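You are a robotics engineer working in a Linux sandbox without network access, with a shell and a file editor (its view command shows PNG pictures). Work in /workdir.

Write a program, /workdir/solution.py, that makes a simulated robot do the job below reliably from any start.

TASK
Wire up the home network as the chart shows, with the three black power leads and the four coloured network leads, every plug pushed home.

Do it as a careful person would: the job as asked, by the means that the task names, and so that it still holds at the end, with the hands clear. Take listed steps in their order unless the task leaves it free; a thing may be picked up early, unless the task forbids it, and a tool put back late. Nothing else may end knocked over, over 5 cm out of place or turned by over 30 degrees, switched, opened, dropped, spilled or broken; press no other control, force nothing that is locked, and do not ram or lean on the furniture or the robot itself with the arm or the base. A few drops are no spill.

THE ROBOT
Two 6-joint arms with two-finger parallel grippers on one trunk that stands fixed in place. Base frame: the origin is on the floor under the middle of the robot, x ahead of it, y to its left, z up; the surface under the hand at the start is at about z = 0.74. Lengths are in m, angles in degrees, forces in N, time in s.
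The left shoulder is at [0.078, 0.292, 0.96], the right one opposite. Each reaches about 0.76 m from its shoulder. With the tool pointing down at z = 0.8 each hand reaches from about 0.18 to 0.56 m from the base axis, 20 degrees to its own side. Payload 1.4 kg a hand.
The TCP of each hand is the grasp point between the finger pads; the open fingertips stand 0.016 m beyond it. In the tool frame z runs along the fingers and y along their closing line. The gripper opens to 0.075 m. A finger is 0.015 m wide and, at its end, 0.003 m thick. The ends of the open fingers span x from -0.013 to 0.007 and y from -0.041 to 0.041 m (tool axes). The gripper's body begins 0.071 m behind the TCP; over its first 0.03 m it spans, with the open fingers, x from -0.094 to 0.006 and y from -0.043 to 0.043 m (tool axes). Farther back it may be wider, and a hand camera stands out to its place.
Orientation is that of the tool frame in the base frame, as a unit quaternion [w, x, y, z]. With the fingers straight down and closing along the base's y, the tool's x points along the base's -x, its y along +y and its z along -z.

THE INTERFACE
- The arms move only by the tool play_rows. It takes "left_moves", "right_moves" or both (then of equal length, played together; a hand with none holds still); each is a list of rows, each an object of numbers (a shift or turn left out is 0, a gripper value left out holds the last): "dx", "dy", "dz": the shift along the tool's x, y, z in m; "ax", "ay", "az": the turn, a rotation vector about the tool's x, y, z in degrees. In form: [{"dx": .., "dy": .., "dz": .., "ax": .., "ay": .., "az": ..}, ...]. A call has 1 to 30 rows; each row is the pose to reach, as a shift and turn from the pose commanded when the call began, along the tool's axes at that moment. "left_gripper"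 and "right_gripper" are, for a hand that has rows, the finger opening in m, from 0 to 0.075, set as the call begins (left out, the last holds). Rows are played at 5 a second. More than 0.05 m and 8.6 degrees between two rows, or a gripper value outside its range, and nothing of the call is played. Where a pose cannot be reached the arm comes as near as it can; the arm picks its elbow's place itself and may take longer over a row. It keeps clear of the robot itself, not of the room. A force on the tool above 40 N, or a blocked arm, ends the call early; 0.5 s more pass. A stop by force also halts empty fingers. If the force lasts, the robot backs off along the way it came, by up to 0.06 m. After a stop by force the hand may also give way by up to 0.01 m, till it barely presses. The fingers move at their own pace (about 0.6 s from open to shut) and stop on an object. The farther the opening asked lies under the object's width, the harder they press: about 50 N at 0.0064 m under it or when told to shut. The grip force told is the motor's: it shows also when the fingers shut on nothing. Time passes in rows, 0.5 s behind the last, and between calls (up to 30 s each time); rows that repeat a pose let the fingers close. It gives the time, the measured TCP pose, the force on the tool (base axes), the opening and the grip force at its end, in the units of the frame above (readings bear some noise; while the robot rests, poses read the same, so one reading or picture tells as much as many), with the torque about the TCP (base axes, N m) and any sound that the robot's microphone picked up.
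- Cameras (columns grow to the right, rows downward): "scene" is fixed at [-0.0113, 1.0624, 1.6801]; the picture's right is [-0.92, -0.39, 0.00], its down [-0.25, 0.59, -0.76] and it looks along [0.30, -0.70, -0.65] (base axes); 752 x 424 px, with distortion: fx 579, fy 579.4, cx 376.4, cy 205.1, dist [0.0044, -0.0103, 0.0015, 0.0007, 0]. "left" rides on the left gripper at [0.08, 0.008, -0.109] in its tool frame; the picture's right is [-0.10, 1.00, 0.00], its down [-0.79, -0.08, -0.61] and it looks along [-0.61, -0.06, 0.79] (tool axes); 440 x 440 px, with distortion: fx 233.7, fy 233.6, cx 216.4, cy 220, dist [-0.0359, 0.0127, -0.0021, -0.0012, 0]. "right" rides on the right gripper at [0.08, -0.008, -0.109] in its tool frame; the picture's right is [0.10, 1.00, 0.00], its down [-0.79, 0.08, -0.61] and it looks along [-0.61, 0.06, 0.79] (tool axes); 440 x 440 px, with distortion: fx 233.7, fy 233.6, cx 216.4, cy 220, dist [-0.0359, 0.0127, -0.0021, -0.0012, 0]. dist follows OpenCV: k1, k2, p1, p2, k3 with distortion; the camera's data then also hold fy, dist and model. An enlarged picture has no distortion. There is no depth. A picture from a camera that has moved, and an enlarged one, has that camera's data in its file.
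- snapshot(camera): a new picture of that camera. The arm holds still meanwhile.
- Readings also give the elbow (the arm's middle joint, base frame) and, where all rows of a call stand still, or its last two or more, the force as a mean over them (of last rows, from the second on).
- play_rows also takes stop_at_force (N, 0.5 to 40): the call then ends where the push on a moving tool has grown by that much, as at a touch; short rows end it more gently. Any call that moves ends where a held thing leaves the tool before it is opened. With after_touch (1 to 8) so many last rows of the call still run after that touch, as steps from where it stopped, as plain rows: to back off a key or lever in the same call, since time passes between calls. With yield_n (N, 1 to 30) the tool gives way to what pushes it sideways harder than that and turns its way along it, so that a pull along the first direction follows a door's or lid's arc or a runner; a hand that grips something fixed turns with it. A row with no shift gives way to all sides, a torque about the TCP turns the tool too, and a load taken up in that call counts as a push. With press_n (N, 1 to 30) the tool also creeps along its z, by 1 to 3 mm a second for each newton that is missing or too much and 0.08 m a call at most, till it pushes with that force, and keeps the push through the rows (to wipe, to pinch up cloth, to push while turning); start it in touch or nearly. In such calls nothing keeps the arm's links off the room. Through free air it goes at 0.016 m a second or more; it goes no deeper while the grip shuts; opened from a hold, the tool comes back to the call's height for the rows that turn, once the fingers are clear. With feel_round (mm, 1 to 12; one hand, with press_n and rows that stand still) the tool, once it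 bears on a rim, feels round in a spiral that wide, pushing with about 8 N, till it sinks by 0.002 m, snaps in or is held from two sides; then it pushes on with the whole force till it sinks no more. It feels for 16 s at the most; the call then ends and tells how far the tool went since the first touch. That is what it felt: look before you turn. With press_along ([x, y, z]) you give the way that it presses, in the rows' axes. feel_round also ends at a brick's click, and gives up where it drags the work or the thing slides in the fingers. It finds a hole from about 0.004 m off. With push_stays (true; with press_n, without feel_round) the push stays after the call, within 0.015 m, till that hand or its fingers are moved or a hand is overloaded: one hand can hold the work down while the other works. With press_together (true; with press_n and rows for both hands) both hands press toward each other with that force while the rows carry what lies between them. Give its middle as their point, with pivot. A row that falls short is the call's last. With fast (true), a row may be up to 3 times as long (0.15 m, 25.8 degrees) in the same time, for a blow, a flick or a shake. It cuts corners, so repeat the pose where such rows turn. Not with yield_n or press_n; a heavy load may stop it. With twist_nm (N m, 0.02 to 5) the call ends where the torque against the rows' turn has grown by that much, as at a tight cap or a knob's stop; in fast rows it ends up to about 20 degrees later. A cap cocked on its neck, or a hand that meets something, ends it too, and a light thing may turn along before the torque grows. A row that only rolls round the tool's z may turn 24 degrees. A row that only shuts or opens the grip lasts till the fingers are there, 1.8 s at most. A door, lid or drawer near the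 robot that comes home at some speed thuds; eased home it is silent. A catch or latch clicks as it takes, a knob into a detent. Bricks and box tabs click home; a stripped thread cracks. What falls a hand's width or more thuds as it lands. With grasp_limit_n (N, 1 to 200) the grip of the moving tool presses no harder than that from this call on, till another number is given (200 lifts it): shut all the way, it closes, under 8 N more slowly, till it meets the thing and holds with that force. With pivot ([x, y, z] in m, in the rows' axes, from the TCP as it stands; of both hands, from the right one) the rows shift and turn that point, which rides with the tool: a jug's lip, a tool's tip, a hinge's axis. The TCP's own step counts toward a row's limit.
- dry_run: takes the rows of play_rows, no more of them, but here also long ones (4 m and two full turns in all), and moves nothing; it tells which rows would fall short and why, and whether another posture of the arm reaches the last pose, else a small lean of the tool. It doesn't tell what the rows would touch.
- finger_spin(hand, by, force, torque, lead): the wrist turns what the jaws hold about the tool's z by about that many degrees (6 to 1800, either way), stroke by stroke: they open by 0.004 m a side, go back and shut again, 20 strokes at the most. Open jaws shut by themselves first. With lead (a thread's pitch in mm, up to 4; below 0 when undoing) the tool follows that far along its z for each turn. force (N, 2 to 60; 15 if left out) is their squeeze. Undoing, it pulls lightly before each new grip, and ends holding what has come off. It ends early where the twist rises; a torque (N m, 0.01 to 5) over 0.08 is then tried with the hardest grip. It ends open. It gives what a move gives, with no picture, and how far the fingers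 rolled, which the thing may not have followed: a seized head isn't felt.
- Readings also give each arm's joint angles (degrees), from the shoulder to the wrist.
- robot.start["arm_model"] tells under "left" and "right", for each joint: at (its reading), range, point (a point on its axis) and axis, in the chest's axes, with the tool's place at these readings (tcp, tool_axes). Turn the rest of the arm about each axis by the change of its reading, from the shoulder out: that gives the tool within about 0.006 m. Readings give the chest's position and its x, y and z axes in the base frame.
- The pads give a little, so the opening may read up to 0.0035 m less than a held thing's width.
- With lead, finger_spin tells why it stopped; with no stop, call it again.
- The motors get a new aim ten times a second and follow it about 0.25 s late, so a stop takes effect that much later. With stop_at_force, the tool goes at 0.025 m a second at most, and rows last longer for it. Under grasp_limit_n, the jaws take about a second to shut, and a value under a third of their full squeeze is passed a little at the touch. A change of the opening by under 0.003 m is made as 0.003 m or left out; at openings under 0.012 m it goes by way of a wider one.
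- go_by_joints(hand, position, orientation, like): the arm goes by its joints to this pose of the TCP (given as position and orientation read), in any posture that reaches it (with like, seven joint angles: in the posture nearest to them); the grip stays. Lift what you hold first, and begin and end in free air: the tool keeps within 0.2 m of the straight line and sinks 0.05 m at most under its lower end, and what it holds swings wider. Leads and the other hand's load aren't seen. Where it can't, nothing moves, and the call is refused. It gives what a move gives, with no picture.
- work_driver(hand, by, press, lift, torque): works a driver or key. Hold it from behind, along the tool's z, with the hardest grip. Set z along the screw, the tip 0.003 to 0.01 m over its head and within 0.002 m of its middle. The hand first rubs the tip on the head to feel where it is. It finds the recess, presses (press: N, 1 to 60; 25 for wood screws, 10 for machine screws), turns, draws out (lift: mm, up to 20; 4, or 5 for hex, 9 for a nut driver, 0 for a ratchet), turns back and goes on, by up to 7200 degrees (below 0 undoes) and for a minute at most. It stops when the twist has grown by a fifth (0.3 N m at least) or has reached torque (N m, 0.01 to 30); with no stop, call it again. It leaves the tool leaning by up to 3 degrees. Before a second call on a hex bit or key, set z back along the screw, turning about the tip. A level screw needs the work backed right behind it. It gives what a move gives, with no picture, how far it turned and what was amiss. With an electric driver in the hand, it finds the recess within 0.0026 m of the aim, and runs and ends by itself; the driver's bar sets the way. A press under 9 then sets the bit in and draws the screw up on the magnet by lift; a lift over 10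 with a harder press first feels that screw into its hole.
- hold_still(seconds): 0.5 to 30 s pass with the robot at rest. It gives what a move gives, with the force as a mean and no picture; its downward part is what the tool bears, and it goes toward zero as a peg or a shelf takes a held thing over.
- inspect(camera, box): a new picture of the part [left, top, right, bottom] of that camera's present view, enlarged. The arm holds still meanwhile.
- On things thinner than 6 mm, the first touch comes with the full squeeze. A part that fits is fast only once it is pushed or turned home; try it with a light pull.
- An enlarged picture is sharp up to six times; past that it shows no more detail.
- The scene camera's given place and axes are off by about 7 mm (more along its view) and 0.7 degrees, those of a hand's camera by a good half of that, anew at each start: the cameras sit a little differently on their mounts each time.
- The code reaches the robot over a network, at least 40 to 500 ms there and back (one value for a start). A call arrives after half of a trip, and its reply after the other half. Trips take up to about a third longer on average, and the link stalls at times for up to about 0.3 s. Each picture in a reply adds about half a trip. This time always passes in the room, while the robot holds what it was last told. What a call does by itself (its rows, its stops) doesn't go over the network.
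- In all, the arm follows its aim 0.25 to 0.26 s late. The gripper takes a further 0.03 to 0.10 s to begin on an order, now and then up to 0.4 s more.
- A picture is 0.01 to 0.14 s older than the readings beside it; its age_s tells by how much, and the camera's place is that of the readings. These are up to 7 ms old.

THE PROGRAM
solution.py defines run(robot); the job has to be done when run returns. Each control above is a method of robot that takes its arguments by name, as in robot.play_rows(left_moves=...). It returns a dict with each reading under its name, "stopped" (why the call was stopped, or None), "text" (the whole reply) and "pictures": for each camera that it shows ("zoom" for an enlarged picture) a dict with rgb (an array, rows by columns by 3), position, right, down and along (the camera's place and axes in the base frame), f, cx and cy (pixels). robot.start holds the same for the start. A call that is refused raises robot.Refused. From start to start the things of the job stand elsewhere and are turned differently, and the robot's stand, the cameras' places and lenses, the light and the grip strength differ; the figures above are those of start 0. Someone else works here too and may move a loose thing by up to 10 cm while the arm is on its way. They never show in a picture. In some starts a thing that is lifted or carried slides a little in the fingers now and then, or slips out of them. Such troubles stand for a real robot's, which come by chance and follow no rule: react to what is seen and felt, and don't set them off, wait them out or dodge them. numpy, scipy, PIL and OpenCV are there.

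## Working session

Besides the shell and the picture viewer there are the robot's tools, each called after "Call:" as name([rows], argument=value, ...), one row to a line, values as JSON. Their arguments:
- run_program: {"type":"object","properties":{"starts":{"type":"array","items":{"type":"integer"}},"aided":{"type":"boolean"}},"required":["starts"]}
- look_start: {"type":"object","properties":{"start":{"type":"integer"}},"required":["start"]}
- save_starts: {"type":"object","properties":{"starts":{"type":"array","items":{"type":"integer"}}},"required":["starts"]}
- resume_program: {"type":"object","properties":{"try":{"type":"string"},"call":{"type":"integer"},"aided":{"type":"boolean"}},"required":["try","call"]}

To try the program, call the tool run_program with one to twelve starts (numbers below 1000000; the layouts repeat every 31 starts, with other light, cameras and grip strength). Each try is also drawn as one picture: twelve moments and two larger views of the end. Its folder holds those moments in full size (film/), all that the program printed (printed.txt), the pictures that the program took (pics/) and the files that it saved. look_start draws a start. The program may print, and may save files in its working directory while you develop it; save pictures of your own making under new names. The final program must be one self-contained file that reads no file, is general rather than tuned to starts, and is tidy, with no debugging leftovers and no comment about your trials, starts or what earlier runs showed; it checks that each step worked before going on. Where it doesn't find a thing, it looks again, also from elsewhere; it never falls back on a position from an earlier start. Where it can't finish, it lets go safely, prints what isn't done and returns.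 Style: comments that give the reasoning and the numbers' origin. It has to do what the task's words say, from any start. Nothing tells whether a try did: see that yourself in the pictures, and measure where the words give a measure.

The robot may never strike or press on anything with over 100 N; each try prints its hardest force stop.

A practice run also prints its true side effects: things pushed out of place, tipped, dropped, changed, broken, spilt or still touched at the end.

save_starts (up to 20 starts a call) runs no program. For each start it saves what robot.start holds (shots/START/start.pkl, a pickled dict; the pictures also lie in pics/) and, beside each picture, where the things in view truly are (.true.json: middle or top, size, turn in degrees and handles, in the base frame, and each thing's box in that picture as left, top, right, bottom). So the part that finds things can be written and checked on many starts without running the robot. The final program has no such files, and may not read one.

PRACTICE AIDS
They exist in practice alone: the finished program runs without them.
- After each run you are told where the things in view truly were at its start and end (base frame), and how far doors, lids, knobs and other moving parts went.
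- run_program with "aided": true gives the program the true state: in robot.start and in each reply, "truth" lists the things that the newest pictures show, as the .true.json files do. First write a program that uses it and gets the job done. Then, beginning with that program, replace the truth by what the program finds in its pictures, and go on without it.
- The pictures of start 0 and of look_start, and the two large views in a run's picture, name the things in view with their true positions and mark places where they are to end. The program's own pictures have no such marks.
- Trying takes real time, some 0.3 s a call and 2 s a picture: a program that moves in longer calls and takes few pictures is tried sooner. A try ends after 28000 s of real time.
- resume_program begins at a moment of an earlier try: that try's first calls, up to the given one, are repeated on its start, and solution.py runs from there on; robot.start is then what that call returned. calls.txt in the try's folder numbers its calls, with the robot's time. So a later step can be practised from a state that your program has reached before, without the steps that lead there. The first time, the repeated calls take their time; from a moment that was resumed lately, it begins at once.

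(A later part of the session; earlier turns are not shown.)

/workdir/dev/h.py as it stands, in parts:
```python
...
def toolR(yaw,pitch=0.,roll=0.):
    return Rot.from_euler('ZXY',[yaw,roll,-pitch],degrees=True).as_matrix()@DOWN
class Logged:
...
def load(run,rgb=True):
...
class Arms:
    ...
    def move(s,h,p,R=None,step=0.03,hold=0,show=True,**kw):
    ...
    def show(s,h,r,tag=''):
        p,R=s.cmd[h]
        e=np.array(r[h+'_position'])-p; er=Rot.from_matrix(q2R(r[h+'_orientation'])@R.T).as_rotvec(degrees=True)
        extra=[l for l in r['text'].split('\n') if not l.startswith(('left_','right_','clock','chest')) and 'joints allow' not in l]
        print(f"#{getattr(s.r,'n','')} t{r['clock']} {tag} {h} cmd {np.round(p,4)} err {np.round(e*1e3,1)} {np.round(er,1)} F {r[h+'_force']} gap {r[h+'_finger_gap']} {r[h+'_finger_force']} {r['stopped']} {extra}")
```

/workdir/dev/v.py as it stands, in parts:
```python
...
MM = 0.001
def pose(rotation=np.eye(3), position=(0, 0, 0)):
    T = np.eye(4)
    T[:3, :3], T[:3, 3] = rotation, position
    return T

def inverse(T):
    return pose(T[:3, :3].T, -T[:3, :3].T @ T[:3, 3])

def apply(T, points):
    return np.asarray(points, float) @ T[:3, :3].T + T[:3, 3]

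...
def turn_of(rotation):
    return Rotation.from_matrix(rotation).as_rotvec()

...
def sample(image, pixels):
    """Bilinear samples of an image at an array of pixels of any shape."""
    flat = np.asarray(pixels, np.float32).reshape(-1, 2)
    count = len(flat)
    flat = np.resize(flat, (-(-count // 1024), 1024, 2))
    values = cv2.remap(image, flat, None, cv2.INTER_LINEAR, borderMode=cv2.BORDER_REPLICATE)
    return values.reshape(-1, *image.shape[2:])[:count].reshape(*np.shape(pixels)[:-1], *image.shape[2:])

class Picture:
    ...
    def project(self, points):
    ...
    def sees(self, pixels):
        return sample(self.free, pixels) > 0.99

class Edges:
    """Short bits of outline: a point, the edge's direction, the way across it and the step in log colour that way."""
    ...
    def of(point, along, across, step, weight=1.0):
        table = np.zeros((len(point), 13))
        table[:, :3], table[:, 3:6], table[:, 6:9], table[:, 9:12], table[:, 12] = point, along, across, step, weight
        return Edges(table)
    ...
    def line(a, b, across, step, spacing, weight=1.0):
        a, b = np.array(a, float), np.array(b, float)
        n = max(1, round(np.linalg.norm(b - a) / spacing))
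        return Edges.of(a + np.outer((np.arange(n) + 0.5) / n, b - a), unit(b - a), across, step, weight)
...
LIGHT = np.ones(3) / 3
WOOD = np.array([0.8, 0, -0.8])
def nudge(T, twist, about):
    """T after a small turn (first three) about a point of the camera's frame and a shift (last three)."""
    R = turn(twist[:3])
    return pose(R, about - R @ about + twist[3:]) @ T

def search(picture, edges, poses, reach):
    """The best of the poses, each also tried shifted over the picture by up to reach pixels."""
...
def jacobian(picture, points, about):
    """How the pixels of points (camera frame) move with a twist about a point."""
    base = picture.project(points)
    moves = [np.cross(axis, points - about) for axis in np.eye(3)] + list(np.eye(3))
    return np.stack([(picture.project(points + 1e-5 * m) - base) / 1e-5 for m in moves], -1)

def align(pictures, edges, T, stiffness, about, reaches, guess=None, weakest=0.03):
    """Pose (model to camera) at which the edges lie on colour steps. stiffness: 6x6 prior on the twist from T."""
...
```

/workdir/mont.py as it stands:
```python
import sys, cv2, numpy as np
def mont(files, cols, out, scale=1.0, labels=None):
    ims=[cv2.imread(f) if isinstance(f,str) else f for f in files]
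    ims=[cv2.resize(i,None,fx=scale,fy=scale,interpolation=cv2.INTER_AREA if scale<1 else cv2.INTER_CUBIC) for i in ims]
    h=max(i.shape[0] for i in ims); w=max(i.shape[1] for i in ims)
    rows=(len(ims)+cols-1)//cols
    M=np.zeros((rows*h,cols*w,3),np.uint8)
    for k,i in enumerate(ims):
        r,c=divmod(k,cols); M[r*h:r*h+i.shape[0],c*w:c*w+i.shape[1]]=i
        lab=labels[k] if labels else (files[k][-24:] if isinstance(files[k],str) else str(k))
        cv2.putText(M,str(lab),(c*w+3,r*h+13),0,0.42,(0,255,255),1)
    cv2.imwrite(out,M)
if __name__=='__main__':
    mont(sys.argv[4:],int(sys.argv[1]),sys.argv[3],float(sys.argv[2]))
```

View /workdir/tmp/c.png

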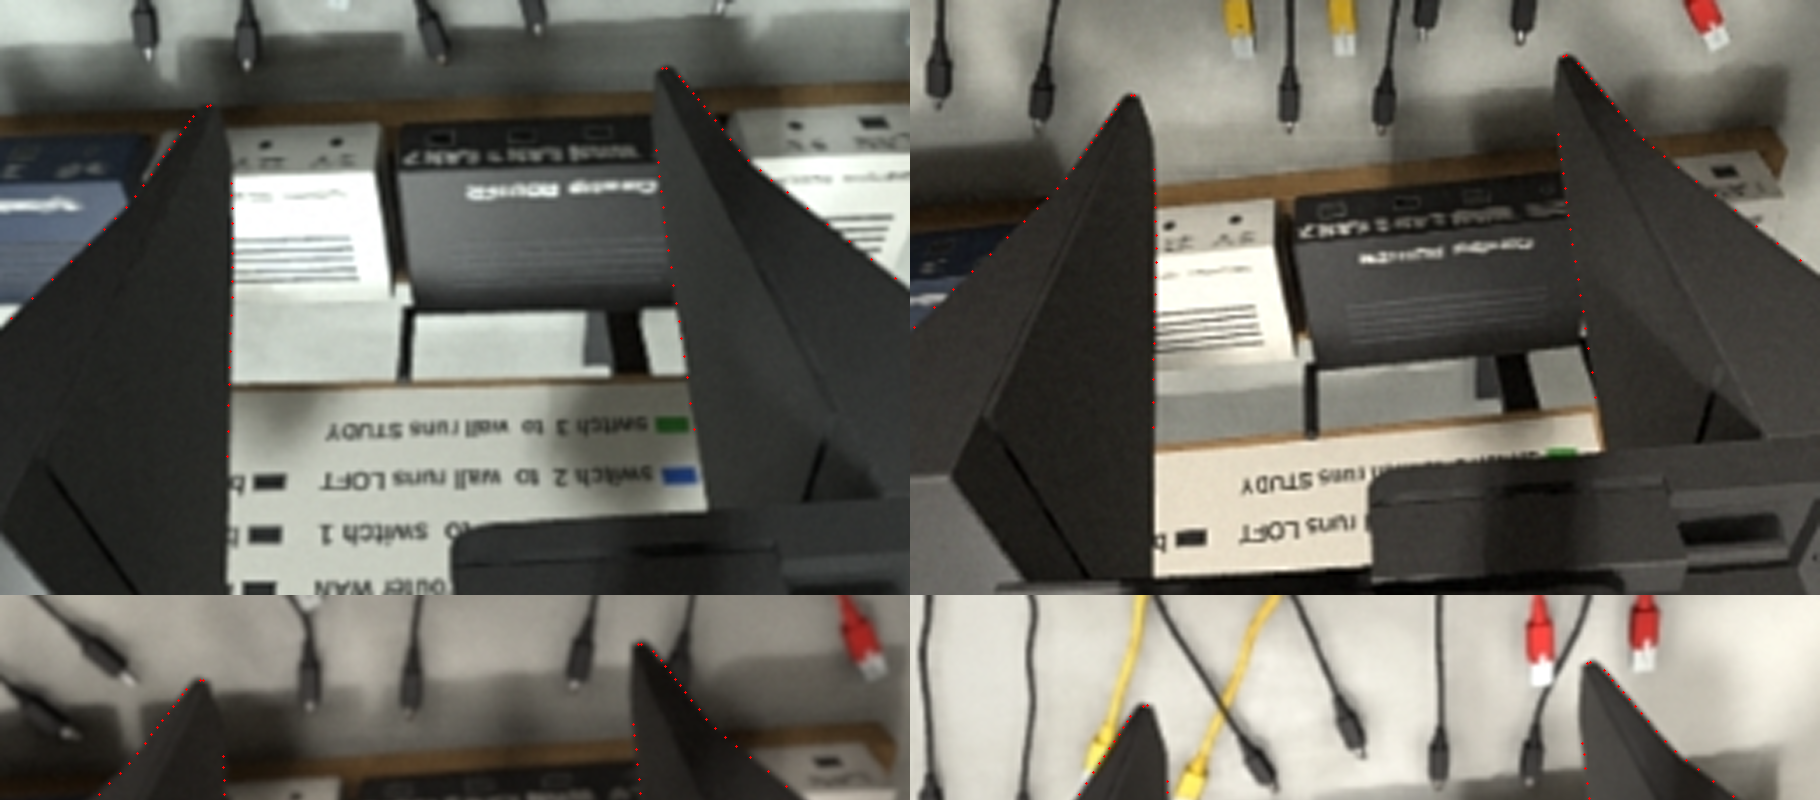

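```bash
cd /workdir; cat > dev/r.py <<'E'
from v import *

PORTS = dict(zip(["modem LAN", "modem 9V", "router 12V", "router WAN", "router LAN1", "router LAN2", "backup 9V", "backup 12V", "backup 5V",
                  "switch 5V", "switch 1", "switch 2", "switch 3", "wall STUDY", "wall LOFT"],
                 MM * np.array([313, 273, 212, 172, 132, 90, 35, -3, -41, -98, -136, -174, -212, -271, -313])))
PORT_Z, BOARD_Z, TOP_Z, BOARD_Y = 41 * MM, 24 * MM, 68 * MM, 357 * MM
WHITE, BLACK, NAVY, BROWN = (0.3, 0), (-1.2, 0), (-0.8, -0.6), (-0.5, 0.8)
DEVICES = {"modem": (338, 244, WHITE), "router": (234, 68, BLACK), "backup": (58, -64, WHITE), "switch": (-74, -236, NAVY), "wall": (-246, -338, WHITE)}

def port_edges(name):
    y, dark = PORTS[name], DEVICES[name.split()[0]][2] != WHITE
    edges, middle = Edges(), np.array([0, y, PORT_Z])
    for grow, step in ([(-0.25 * MM, LIGHT), (1.05 * MM, -LIGHT)] if dark else [(0, LIGHT)]):
        if name.endswith("V"):
            a = np.arange(12) * np.pi / 6
            out = np.c_[0 * a, np.cos(a), np.sin(a)]
            edges += Edges.of(middle + out * (3.15 * MM + grow), np.cross(out, [1, 0, 0]), out, step)
        else:
            for out, half, run in (([0, 1, 0], 6.4, [0, 0, 3.5]), ([0, 0, 1], 4.5, [0, 5, 0])):
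                for side in (-1, 1):
                    at = middle + side * np.array(out) * (half * MM + grow)
                    edges += Edges.line(at - MM * np.array(run), at + MM * np.array(run), side * np.array(out), step, 2.4 * MM)
    return edges

def frame_edges():
    edges = Edges.line([0, -BOARD_Y, 0], [0, BOARD_Y, 0], [0, 0, 1], WOOD, 6 * MM, 0.5)
    for side in (-1, 1):
        edges += Edges.line([0, side * BOARD_Y, 2 * MM], [0, side * BOARD_Y, 22 * MM], [0, -side, 0], WOOD, 4 * MM, 0.5)
    for left, right, look in DEVICES.values():
        a, b = (left - 4) * MM, (right + 4) * MM
        edges += Edges.line([0, a, BOARD_Z], [0, b, BOARD_Z], [0, 0, -1], WOOD, 6 * MM, 0.5)
        edges += Edges.line([0, a, TOP_Z - 2 * MM], [0, b, TOP_Z - 2 * MM], [0, 0, 1], LIGHT, 6 * MM, 0.3)
    return edges

def rack_patches():
    points, looks = [], []
    for y in np.arange(-372, 373, 8.0):
        device = [look for left, right, look in DEVICES.values() if right < y < left]
        rows = [(-8, 0, WHITE)]
        if abs(y) < 357: rows += [(0, 6, BROWN), (0, 18, BROWN)]
        else: rows += [(0, 6, WHITE), (0, 18, WHITE)]
        if device: rows += [(0, 30, device[0]), (0, 49, device[0]), (10, 68, np.add(device[0], (0.3, 0))), (40, 68, np.add(device[0], (0.3, 0)))]
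        points += [(x, y, z) for x, z, _ in rows]
        looks += [look for _, _, look in rows]
    return np.array(points) * MM, np.array(looks, float)

def rack_likeness(picture, poses, stride=1):
    points, looks = (a[::stride] for a in rack_patches())
    image = np.dstack([picture.log @ LIGHT.astype(np.float32), picture.log[..., 0] - picture.log[..., 2], picture.free])
    values = sample(image, picture.project((np.einsum("nij,mj->nmi", poses[:, :3, :3], points) + poses[:, None, :3, 3]).astype(np.float32)))
    seen = (values[..., 2:] > 0.99).astype(np.float32)
    count = seen.sum(1, keepdims=True) + 1e-6
    a, b = ((v - (v * seen).sum(1, keepdims=True) / count) * seen for v in (values[..., :2], looks[None].astype(np.float32)))
    a, b = a * np.float32([1, 1.5]), b * np.float32([1, 1.5])
    return (a * b).sum((1, 2)) / np.sqrt((a * a).sum((1, 2)) * (b * b).sum((1, 2)) + 1e-6) * (count[:, 0, 0] / len(points)) ** 0.25

def locate_rack(picture):
    """Rack to camera, from no more than the reported place of the camera."""
    rng = np.random.default_rng(0)
    def poses(x):
        rack = np.tile(np.eye(4), (len(x), 1, 1))
        rack[:, :3, :3] = Rotation.from_rotvec(np.outer(x[:, 3], [0, 0, 1])).as_matrix()
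        rack[:, :3, 3] = x[:, :3]
        lean = np.tile(np.eye(4), (len(x), 1, 1))
        lean[:, :3, :3] = Rotation.from_rotvec(x[:, 4:]).as_matrix()
        return lean @ inverse(picture.reported) @ rack
    middle, spread = np.array([0.54, 0, 0.74, 0, 0, 0, 0]), np.array([0.05, 0.08, 0.008, 0.13, 0.03, 0.03, 0.03])
    x = middle + spread * rng.normal(size=(6000, 7))
    for shrink in (0.3, 0.2, 0.12, 0.08, 0.05, 0.03, 0):
        score = rack_likeness(picture, poses(x), 3 if shrink > 0.15 else 1) - 0.002 * (((x - middle) / spread) ** 2).sum(1)
        best = x[np.argsort(-score)[:25]]
        x = np.vstack([best, np.repeat(best, 40, 0) + shrink * spread * rng.normal(size=(1000, 7))])
    return poses(best[:1])[0], score.max()

FINGER_Z = MM * np.array([15, 12, 6, 0, -8, -15, -25, -35, -45])
FINGER_OUT = MM * np.array([3.0, 3.5, 4.5, 5.5, 7.0, 9.8, 14, 18, 22])
FINGER_FRONT = MM * np.array([-6, -8.2, -13, -18, -24.5, -30, -38, -50, -65])

def nominal_mount(side):
    s = 1 if side == 'left' else -1
    axes = np.array([[-0.0974 * s, 0.9952, 0], [-0.787, -0.077 * s, -0.6121], [-0.6091, -0.0595 * s, 0.7908]]).T
    return pose(Rotation.from_matrix(axes).as_matrix(), [0.0802, 0.0078 * s, -0.1094])

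def mask_hand(picture, mount, gap, margin):
    hidden = np.zeros(picture.free.shape, np.uint8)
    def fill(points):
        pixels = picture.project(apply(inverse(mount), points))
        cv2.fillConvexPoly(hidden, cv2.convexHull(np.round(np.clip(pixels, -3000, 3000)).astype(np.int32)), 1)
    z = np.r_[0.017, FINGER_Z, -0.06]
    out, front = np.r_[0.002, FINGER_OUT, 0.026], np.r_[-0.005, FINGER_FRONT, -0.09]
    for side in (-1, 1):
        rings = [[(0.007, side * gap / 2, h), (0.007, side * (gap / 2 + o), h), (f, side * gap / 2, h), (f, side * (gap / 2 + o), h)] for h, o, f in zip(z, out, front)]
        for a, b in zip(rings, rings[1:]):
            fill(np.array(a + b))
    fill(np.array([(x, y, h) for x in (0.008, -0.09) for y in (-0.06, 0.06) for h in (-0.055, -0.12)]))
    size = 2 * int(margin * picture.focal[0] / 0.14) + 1
    picture.free[cv2.dilate(hidden, cv2.getStructuringElement(cv2.MORPH_ELLIPSE, (size, size))) > 0] = 0

RACK = sum((port_edges(n) for n in PORTS), frame_edges())
def fit_rack(picture, T, wide=False, edges=RACK):
    about = apply(T, [0, np.clip(inverse(T)[1, 3], -0.3, 0.3), PORT_Z])
    scale = picture.focal[0] / 234
    tries = [nudge(T, np.r_[0, 0, r, about * k], about) for r in (np.arange(-3, 4) * 0.015 if wide else (-0.012, 0, 0.012)) for k in ((-0.06, -0.04, -0.02, 0, 0.02, 0.04, 0.06) if wide else (-0.02, 0, 0.02))]
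    best, pixel, inside = search(picture, edges, tries, 22 if wide else 10)
    J = jacobian(picture, apply(best, edges.point[inside]), about).reshape(-1, 6)
    prior = np.diag([1 / 0.03 ** 2] * 3 + [1 / 0.01 ** 2] * 3)
    shift = (pixel - edges.seen(picture, best)[0])[inside].ravel()
    best = nudge(best, np.linalg.solve(J.T @ J + 30 * prior, J.T @ shift), about)
    return align([picture], edges, T, 0.25 * prior, about, [3, 2.5, 2, 1.5, 1.5], guess=best)

def draw(picture, sets, up=2, gamma=0.7):
    im = cv2.resize((255 * (picture.rgb / 255.) ** gamma).astype(np.uint8), None, fx=up, fy=up, interpolation=cv2.INTER_CUBIC)
    for edges, T, colour in sets:
        px = edges.seen(picture, T)[0]
        for q, ok in zip(px, picture.sees(px)):
            x, y = np.round((q + .5) * up - .5).astype(int)
            if ok: im[y:y + 1 + (up > 1), x:x + 1 + (up > 1)] = colour
    return im
E
cat > dev/t1.py <<'E'
import sys; sys.path[:0]=['/workdir/dev','/workdir']
from h import *; from r import *; import g
ims=[]
for s in range(31):
    d=pickle.load(open(f'shots/{s}/start.pkl','rb'))
    p=Picture(d['pictures']['scene']); t=time.time()
    T,sc=locate_rack(p); t1=time.time()-t
    T,hits,frac,info=fit_rack(p,T)
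    W=p.reported@T
    print(s,round(sc,2),round(hits),round(frac,2),np.round(W[:3,3],3),np.round(np.degrees(turn_of(W[:3,:3])),1),round(t1,1))
E
python3 dev/t1.py
```

```text
0 0.53 184 0.41 [0.491 0.046 0.676] [4.7 0.4 1.5] 1.2
1 0.49 197 0.44 [0.505 0.076 0.736] [ 0.3 -2.8  0.1] 1.2
2 0.71 226 0.5 [0.499 0.025 0.73 ] [-0.8 -1.9 -0.1] 1.2
3 0.64 185 0.41 [0.559 0.02  0.737] [-0.2 -2.1  0.2] 1.2
4 0.76 251 0.56 [0.554 0.052 0.74 ] [ 0.5 -4.2  0.3] 1.2
5 0.81 289 0.64 [ 0.512 -0.001  0.735] [ 0.6 -2.8  0.7] 1.2
6 0.83 259 0.58 [ 0.555 -0.018  0.752] [-0.2 -4.8 -0.4] 1.2
7 0.67 210 0.47 [0.573 0.137 0.749] [-0.2 -5.5 -0.2] 1.2
8 0.68 216 0.48 [ 0.566 -0.005  0.735] [-1.8 -1.9 -0.4] 1.2
9 0.76 249 0.55 [ 0.557 -0.029  0.757] [-0.6 -4.4 -0.8] 1.2
10 0.81 306 0.68 [0.505 0.026 0.751] [ 0.5 -1.4 -0.2] 1.2
11 0.59 199 0.44 [ 0.508 -0.026  0.749] [-0.5 -0.6  0.5] 1.2
12 0.78 257 0.57 [ 0.522 -0.007  0.731] [ 0.4 -4.1 -0.4] 1.2
13 0.63 245 0.55 [0.49  0.031 0.734] [ 0.2 -3.4 -1.2] 1.1
14 0.68 204 0.45 [0.547 0.044 0.732] [ 0.3 -1.3 -0.1] 1.2
15 0.81 296 0.66 [0.503 0.06  0.747] [-1.  -2.7 -0.7] 1.2
16 0.78 276 0.61 [0.525 0.034 0.737] [-0.  -2.9 -0.5] 1.2
17 0.86 294 0.65 [ 0.549 -0.015  0.748] [ 0.2 -2.8  0.9] 1.1
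18 0.81 293 0.65 [ 0.501 -0.059  0.735] [ 0.7 -1.9  1.1] 1.1
19 0.79 267 0.59 [0.562 0.019 0.746] [-0.3 -3.2 -0. ] 1.2
20 0.49 163 0.36 [0.558 0.042 0.747] [ 1.5 -4.1  1.8] 1.2
21 0.76 220 0.49 [0.506 0.124 0.745] [ 0.  -4.  -0.6] 1.2
22 0.58 212 0.47 [0.51  0.077 0.754] [-0.  -4.1 -0. ] 1.2
23 0.66 236 0.53 [0.535 0.078 0.742] [ 0.6 -2.7 -0.4] 1.2
24 0.8 233 0.52 [ 0.558 -0.019  0.752] [ 0.4 -1.9 -0.4] 1.2
25 0.78 261 0.58 [ 0.455 -0.022  0.737] [ 0.1 -2.4  0.7] 1.1
26 0.8 337 0.75 [0.502 0.023 0.739] [ 0.  -1.6  0.4] 1.2
27 0.8 252 0.56 [0.473 0.058 0.74 ] [ 0.8 -1.5  0. ] 1.2
28 0.69 264 0.59 [ 0.544 -0.036  0.748] [-0.9 -3.7 -0.2] 1.1
29 0.77 171 0.38 [ 0.56  -0.019  0.761] [-0.5 -3.5 -0.7] 1.1
30 0.58 169 0.38 [0.517 0.037 0.744] [ 0.  -0.9 -0.1] 1.2
```

```bash
cd /workdir
cat > solution.py <<'E'
import sys; sys.path.insert(0,'/workdir/dev')
from h import *
from r import *
def run(robot):
    robot=Logged(robot); A=Arms(robot)
    p=Picture(robot.start['pictures']['scene']); T,sc=locate_rack(p); T=fit_rack(p,T)[0]; o=(p.reported@T)[:3,3]; o[2]=0.74; print(o)
    rng=np.random.default_rng(1)
    park={'left':[0.28,0.42,0.98],'right':[0.28,-0.42,0.98]}
    for h in park: A.move(h,park[h],toolR(0),show=False)
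    for h,s in(('left',1),('right',-1)):
        A.move(h,[0.33,0.2*s,0.97],toolR(0,25),show=False); robot.snapshot(camera=h)
        A.move(h,o+[-0.17,0.36*s,0.09],toolR(0,0),show=False)
        for gap in(0.075,0.045,0.014):
            A.move(h,A.cmd[h][0],grip=gap,hold=3,show=False); robot.snapshot(camera=h); robot.inspect(camera=h,box=[130,140,306,316])
        for k in range(22):
            y=s*(0.33-0.02*k)
            x=rng.uniform(-0.14,-0.04); z=rng.uniform(0.05,0.10); yaw=rng.normal()*15*(x<-0.08); pitch=rng.choice([35,35,38,25]) if x>-0.08 else rng.choice([35,35,20])
            if pitch<30: x=min(x,-0.09)
            r=A.move(h,o+[x,y,z],toolR(yaw,pitch),hold=1,show=False,grip=0.014 if k%2 else 0.035); robot.snapshot(camera=h)
            if r['stopped']: A.show(h,r)
        # small steps
        p0=A.cmd[h][0]
        for ax in range(3):
            out=[]
            for d in [0,.5,1,1.5,2,3,4,3.5,3,2,1,0,-1,0]:
                r=A.move(h,p0+np.eye(3)[ax]*d*1e-3,hold=1,show=False); out.append(np.round((np.array(r[h+'_position'])-p0)*1e3,1).tolist())
            print(h,ax,out)
        A.move(h,o+[-0.15,y,0.2],toolR(0,20),show=False)
        A.move(h,park[h],toolR(0),show=False)
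E
```

```text
(no output)
```

Call:
run_program(starts=[5,7])

```text
start 5: the program ran to its end; ended at 234 s after 202 calls; force stops 0; side effects: none; picture: runs/006_start5/film.png
truly, at the start (base frame, m): network lead middle [0.324, 0.278, 0.743]; network plug middle [0.426, 0.309, 0.746], turned -86.0 degrees; network plug middle [0.43, 0.256, 0.746], turned -87.0 degrees; power lead middle [0.336, 0.2, 0.743]; power plug middle [0.443, 0.203, 0.746], turned -104.0 degrees; power plug middle [0.43, 0.15, 0.746], turned -104.0 degrees; power lead middle [0.32, 0.099, 0.743]; power plug middle [0.426, 0.099, 0.746], turned -105.0 degrees; power plug middle [0.413, 0.046, 0.746], turned -105.0 degrees; network lead middle [0.285, -0.019, 0.743]; network plug middle [0.389, 0.01, 0.746], turned -89.0 degrees; network plug middle [0.389, -0.044, 0.746], turned -89.0 degrees; power lead middle [0.318, -0.117, 0.743]; power plug middle [0.423, -0.096, 0.746], turned -93.0 degrees; power plug middle [0.42, -0.15, 0.746], turned -93.0 degrees; network lead middle [0.318, -0.245, 0.743]
truly, at the end (base frame, m): network lead middle [0.324, 0.278, 0.743]; network plug middle [0.426, 0.309, 0.746], turned -86.0 degrees; network plug middle [0.43, 0.256, 0.746], turned -87.0 degrees; power lead middle [0.336, 0.2, 0.743]; power plug middle [0.443, 0.203, 0.746], turned -104.0 degrees; power plug middle [0.43, 0.15, 0.746], turned -104.0 degrees; power lead middle [0.32, 0.099, 0.743]; power plug middle [0.426, 0.099, 0.746], turned -105.0 degrees; power plug middle [0.413, 0.046, 0.746], turned -105.0 degrees; network lead middle [0.285, -0.019, 0.743]; network plug middle [0.389, 0.01, 0.746], turned -89.0 degrees; network plug middle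 [0.389, -0.044, 0.746], turned -89.0 degrees; power lead middle [0.318, -0.117, 0.743]; power plug middle [0.423, -0.096, 0.746], turned -93.0 degrees; power plug middle [0.42, -0.15, 0.746], turned -93.0 degrees; network lead middle [0.318, -0.245, 0.743]
[ 0.5122561  -0.00097481  0.74      ]
left 0 [[0.8, -0.6, 1.4], [1.5, -1.3, 1.3], [1.6, -1.3, 1.3], [1.7, -1.2, 1.3], [1.7, -1.2, 1.3], [3.0, -0.9, 1.1], [4.3, -1.4, 1.0], [4.4, -1.5, 1.0], [3.2, -1.0, 0.1], [3.2, -1.0, -0.0], [0.5, 1.2, -2.8], [-0.4, 1.2, -2.6], [-1.2, 1.1, -2.1], [-0.0, 1.2, -1.6]]
left 1 [[-0.0, 1.1, -1.5], [0.1, 1.0, -1.4], [0.1, 2.2, -2.8], [0.1, 2.2, -2.7], [-0.1, 2.3, -2.3], [-0.2, 3.9, -2.8], [-1.0, 4.6, -3.0], [-0.4, 3.3, -1.4], [-0.5, 3.4, -1.4], [0.4, 1.9, -0.2], [0.1, 0.4, 1.0], [0.8, -0.9, 0.9], [0.5, -1.3, 1.2], [0.5, -1.3, 1.2]]
left 2 [[0.5, -1.4, 1.2], [1.0, -1.1, 1.2], [-0.0, 0.3, -0.1], [0.1, 0.2, 0.1], [0.2, 0.2, 0.2], [0.6, 0.1, 1.1], [1.0, -0.2, 2.6], [1.1, -0.2, 2.6], [0.6, 0.5, 1.7], [0.8, 0.2, 1.6], [-0.0, -0.2, 1.2], [-0.2, 0.8, -0.3], [-0.8, 1.0, -2.2], [0.7, -0.9, 0.3]]
right 0 [[0.6, -0.8, 0.4], [1.6, -0.1, 0.7], [1.6, -0.0, 0.7], [1.8, 0.4, 1.2], [1.8, 0.4, 1.2], [3.6, 0.9, 1.4], [5.2, 1.2, 1.6], [3.6, -0.4, -0.5], [3.6, -0.4, -0.5], [0.9, -1.4, -2.3], [0.4, -1.7, -3.1], [-0.1, -1.6, -3.0], [-1.3, -2.5, -2.9], [-0.6, -1.5, -1.9]]
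right 1 [[-0.5, -1.4, -1.9], [1.1, -0.0, -0.1], [1.1, 0.2, 0.2], [0.6, 1.2, 0.5], [1.3, 2.7, 1.2], [1.2, 2.9, 0.4], [1.7, 5.2, 0.8], [0.5, 3.0, -1.5], [-0.9, 1.6, -2.7], [-0.6, 0.3, -2.7], [-0.3, -0.5, -2.9], [-0.4, -1.2, -2.2], [-0.6, -1.6, -2.2], [-0.7, -1.6, -2.2]]
right 2 [[-0.7, -1.6, -2.2], [-0.7, -1.6, -2.1], [-0.7, -1.6, -2.1], [-0.8, -1.9, -1.9], [0.7, -0.1, 0.5], [0.2, -1.2, 0.1], [-0.2, -0.8, 0.7], [0.7, 0.5, 2.9], [0.1, -0.3, 1.7], [1.4, 1.2, 3.0], [0.9, 0.9, 2.6], [0.3, -0.3, 0.4], [0.3, -0.3, 0.3], [-0.0, -1.8, -1.7]]

start 7: the program ran to its end; ended at 219 s after 202 calls; force stops 0; side effects: none; picture: runs/006_start7/film.png
truly, at the start (base frame, m): network lead middle [0.336, 0.423, 0.743]; network plug middle [0.438, 0.458, 0.746], turned -85.0 degrees; network plug middle [0.442, 0.405, 0.746], turned -85.0 degrees; power lead middle [0.404, 0.362, 0.743]; power plug middle [0.508, 0.396, 0.746], turned -83.0 degrees; power plug middle [0.506, 0.345, 0.746], turned -85.0 degrees; power lead middle [0.404, 0.306, 0.745]; power plug middle [0.502, 0.265, 0.746], turned -125.0 degrees; power plug middle [0.47, 0.222, 0.746], turned -128.0 degrees; network lead middle [0.364, 0.109, 0.743]; network plug middle [0.456, 0.161, 0.746], turned -70.0 degrees; network plug middle [0.474, 0.11, 0.746], turned -70.0 degrees; power lead middle [0.381, -0.004, 0.743]; power plug middle [0.471, 0.054, 0.746], turned -73.0 degrees; power plug middle [0.488, 0.002, 0.746], turned -72.0 degrees; network lead middle [0.305, 0.041, 0.743]
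truly, at the end (base frame, m): network lead middle [0.336, 0.423, 0.743]; network plug middle [0.438, 0.458, 0.746], turned -85.0 degrees; network plug middle [0.442, 0.405, 0.746], turned -85.0 degrees; power lead middle [0.404, 0.362, 0.743]; power plug middle [0.508, 0.396, 0.746], turned -83.0 degrees; power plug middle [0.506, 0.345, 0.746], turned -85.0 degrees; power lead middle [0.404, 0.306, 0.745]; power plug middle [0.502, 0.265, 0.746], turned -125.0 degrees; power plug middle [0.47, 0.222, 0.746], turned -128.0 degrees; network lead middle [0.364, 0.109, 0.743]; network plug middle [0.456, 0.161, 0.746], turned -70.0 degrees; network plug middle [0.474, 0.11, 0.746], turned -70.0 degrees; power lead middle [0.381, -0.004, 0.743]; power plug middle [0.471, 0.054, 0.746], turned -73.0 degrees; power plug middle [0.488, 0.002, 0.746], turned -72.0 degrees; network lead middle [0.305, 0.041, 0.743]
[0.57264434 0.13706671 0.74      ]
left 0 [[-1.2, -1.6, 2.2], [-0.3, -1.8, 1.7], [-0.2, -1.6, 0.9], [0.6, -0.8, 1.1], [0.7, -0.5, 0.6], [0.7, -0.5, 0.6], [2.6, -0.3, -0.3], [2.1, 0.0, -0.6], [2.1, 0.1, -0.7], [0.7, 0.1, -1.5], [0.6, 0.2, -1.5], [-0.8, 0.6, -2.6], [-2.5, 0.9, -3.0], [-2.5, 1.0, -2.9]]
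left 1 [[-2.6, 1.0, -2.9], [-2.6, 1.0, -2.9], [-1.6, 1.8, -2.7], [-2.1, 2.2, -3.5], [-1.7, 2.6, -3.2], [-1.6, 3.0, -2.3], [-2.1, 4.7, -2.5], [-2.1, 4.8, -2.5], [-2.2, 4.4, -2.5], [-0.3, 2.9, -0.5], [0.5, 0.5, 0.4], [0.7, -0.5, -0.5], [0.6, -0.7, -0.3], [-0.5, 0.9, -1.3]]
left 2 [[-0.5, 0.9, -1.4], [-0.3, 1.1, -1.1], [-0.4, 0.7, -1.1], [0.9, -0.7, 1.2], [0.2, -0.2, 1.3], [0.3, -0.4, 2.1], [0.1, -0.3, 2.6], [0.2, 0.2, 2.4], [-0.3, 1.1, 1.7], [-0.3, 1.1, 1.7], [-0.5, 1.2, 0.9], [-0.8, 0.5, 0.4], [-0.8, 0.5, 0.4], [-0.7, 0.4, 0.4]]
right 0 [[-29.0, -73.1, 20.4], [-28.9, -73.1, 20.5], [-28.3, -72.6, 21.7], [-28.3, -72.5, 21.8], [-28.2, -72.5, 21.9], [-27.3, -71.7, 23.4], [-27.3, -71.7, 23.4], [-27.3, -71.7, 23.4], [-27.4, -71.2, 23.8], [-30.9, -75.5, 17.6], [-31.7, -76.2, 18.0], [-33.6, -76.8, 18.1], [-34.2, -76.7, 17.0], [-32.3, -75.0, 20.9]]
right 1 [[-32.3, -75.0, 20.8], [-30.8, -73.0, 22.6], [-30.8, -72.9, 22.6], [-32.8, -73.8, 18.8], [-32.8, -73.8, 18.7], [-31.9, -71.2, 21.4], [-33.3, -70.3, 21.1], [-33.1, -70.4, 22.0], [-33.1, -70.4, 22.0], [-34.4, -73.8, 18.2], [-34.7, -75.0, 18.3], [-33.3, -75.7, 18.7], [-32.9, -77.3, 17.9], [-31.4, -73.1, 22.8]]
right 2 [[-31.4, -73.1, 22.8], [-31.4, -73.1, 22.8], [-33.4, -76.0, 18.1], [-31.3, -74.1, 23.1], [-33.5, -77.3, 19.3], [-32.1, -74.0, 25.5], [-32.3, -73.0, 26.1], [-33.6, -75.4, 22.5], [-31.9, -72.5, 24.9], [-33.2, -74.7, 20.5], [-33.0, -74.2, 21.5], [-32.8, -75.3, 18.9], [-31.0, -72.7, 22.3], [-32.0, -73.9, 19.8]]
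```

```bash
cd /workdir; cat > dev/t2.py <<'E'
import sys; sys.path[:0]=['/workdir/dev','/workdir']
from h import *; from r import *; import g
from mont import mont
out={}
for run in('006_start5','006_start7'):
    L=load('runs/'+run); last=L[0][2]; D=[]; ims=[]; W={}
    for i,(n,k,r) in enumerate(L):
        if 'left_position' in r: last=r
        if n=='snapshot':
            h=k['camera']; p=Picture(r['pictures'][h]); mask_hand(p,nominal_mount(h),last[h+'_finger_gap'],0.007)
            if h not in W:
                T,sc=locate_rack(p); print(run,h,sc)
            else: T=inverse(p.reported)@W[h]
            T,hits,frac,info=fit_rack(p,T,True)
            if frac>0.6 and hits>60: W[h]=p.reported@T
            Wn=p.reported@T
            if run[-1]=='5': print(h,round(hits),round(frac,2),np.round(Wn[:3,3],3),np.round(np.degrees(turn_of(Wn[:3,:3])),1))
            D.append(dict(h=h,T=T,hits=hits,frac=frac,info=info,rep=p.reported,q=last[h+'_joint angles'],i=i,last=last,pic=r['pictures'][h]))
            if len(D)%9==1: ims.append(draw(p,[(RACK,T,(255,0,0))],2)[100:700,:,::-1])
    out[run]=(D,L[0][2]['arm_model'],L[0][2]['chest position'])
    if run[-1]=='5': mont(ims[:4],2,'tmp/c.png')
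pickle.dump(out,open('tmp/cal.pkl','wb'))
E
time python3 dev/t2.py
```

```text
006_start5 left 0.7849311893117948
left 224 0.7 [ 0.5   -0.036  0.751] [-1.5 -2.7  0.1]
left 26 0.67 [ 0.508 -0.031  0.753] [-1.4 -2.5  0.6]
left 27 0.68 [ 0.508 -0.031  0.753] [-1.5 -2.4  0.7]
left 24 0.64 [ 0.494 -0.056  0.766] [-2.3 -4.  -0.3]
left 84 0.84 [ 0.502 -0.026  0.753] [-1.1 -3.8 -0.2]
left 95 0.66 [ 0.499 -0.026  0.755] [-1.3 -3.3 -0.2]
left 100 0.77 [ 0.501 -0.028  0.752] [-1.2 -2.9 -0.1]
left 103 0.71 [ 0.5   -0.027  0.753] [-1.5 -2.9 -0. ]
left 112 0.78 [ 0.498 -0.029  0.751] [-1.2 -0.1 -0.3]
left 123 0.78 [ 0.496 -0.029  0.751] [-1.5  1.4 -0.7]
left 98 0.82 [ 0.499 -0.03   0.751] [-2.1 -0.9 -0.6]
left 134 0.89 [ 0.498 -0.031  0.751] [-1.9 -1.4 -0.6]
left 153 0.85 [ 0.498 -0.031  0.75 ] [-1.8 -0.2 -0.7]
left 176 0.85 [ 0.499 -0.03   0.748] [-1.8 -0.6 -0.6]
left 111 0.88 [ 0.497 -0.031  0.748] [-2.1  0.9 -0.6]
left 239 0.76 [ 0.495 -0.033  0.748] [-2.1  0.6 -1. ]
left 204 0.77 [ 0.498 -0.029  0.747] [-1.9  0.6 -0.4]
left 210 0.8 [ 0.497 -0.033  0.747] [-2.1 -0.1 -0.8]
left 203 0.88 [ 0.498 -0.032  0.745] [-2.2 -0.5 -0.5]
left 185 0.87 [ 0.497 -0.031  0.745] [-2.1  1.4 -0.8]
left 241 0.9 [ 0.499 -0.032  0.745] [-2.2 -0.9 -0.7]
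left 212 0.81 [ 0.495 -0.031  0.741] [-2.2  5.  -0.2]
left 250 0.92 [ 0.499 -0.03   0.743] [-2.2  0.5 -0.4]
left 245 0.89 [ 0.498 -0.032  0.742] [-2.2  0.4 -0.5]
left 182 0.86 [ 0.495 -0.033  0.741] [-2.5  0.9 -0.4]
left 225 0.87 [ 0.495 -0.031  0.739] [-2.3  4.2 -0.3]
006_start5 right 0.7660609776347879
right 259 0.65 [ 0.508 -0.018  0.745] [ 1.5 -2.8 -0.4]
right 28 0.7 [ 0.519 -0.048  0.735] [ 0.3 -0.3 -1.2]
right 25 1.0 [ 0.511 -0.022  0.742] [ 1.  -2.2 -0.7]
right 26 0.65 [ 0.519 -0.048  0.735] [ 0.5 -0.3 -1.4]
right 139 0.88 [ 0.509 -0.023  0.747] [ 0.8 -3.1 -0.2]
right 117 0.88 [ 0.507 -0.024  0.747] [ 0.8 -1.1 -0.6]
right 120 0.84 [ 0.507 -0.024  0.747] [ 1.1 -0.1 -0.2]
right 138 0.77 [ 0.506 -0.021  0.747] [ 1.1 -0.4 -0. ]
right 139 0.8 [ 0.506 -0.022  0.747] [ 1.1  0.2 -0.4]
right 124 0.79 [ 0.504 -0.021  0.746] [ 1.2  1.3 -0.1]
right 173 0.8 [ 0.506 -0.019  0.747] [ 1.3 -0.6  0.1]
right 187 0.92 [ 0.507 -0.02   0.745] [ 1.4 -1.7 -0.1]
right 135 0.9 [ 0.505 -0.021  0.744] [ 1.5 -1.9 -0.3]
right 109 0.92 [ 0.504 -0.022  0.743] [ 1.6 -0.8 -0.4]
right 198 0.73 [ 0.505 -0.019  0.744] [ 1.8 -0.9 -0.1]
right 221 0.73 [ 0.504 -0.018  0.743] [ 1.6  0.3 -0.1]
right 204 0.86 [ 0.507 -0.02   0.742] [ 1.7 -2.1 -0.5]
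right 80 0.95 [ 0.505 -0.016  0.741] [ 1.5 -1.7 -0.4]
right 226 0.75 [ 0.502 -0.017  0.742] [ 1.9  2.  -0.2]
right 231 0.75 [ 0.503 -0.017  0.741] [ 1.8  0.2 -0.1]
right 214 0.81 [ 0.505 -0.019  0.741] [ 1.9 -0.7 -0.3]
right 214 0.86 [ 0.504 -0.017  0.741] [ 1.9 -1.  -0. ]
right 122 0.81 [ 0.502 -0.016  0.74 ] [ 1.9  1.4 -0.3]
right 207 0.8 [ 0.503 -0.018  0.739] [ 2.1 -0.  -0.2]
right 176 0.87 [ 0.504 -0.019  0.739] [ 2.   0.3 -0.4]
right 171 0.81 [ 0.5   -0.019  0.737] [ 2.  -1.2 -0.5]
006_start7 left 0.7952485820913866
006_start7 right 0.7792560155909284
real	0m28.493s
user	0m28.003s
sys	0m0.455s
```

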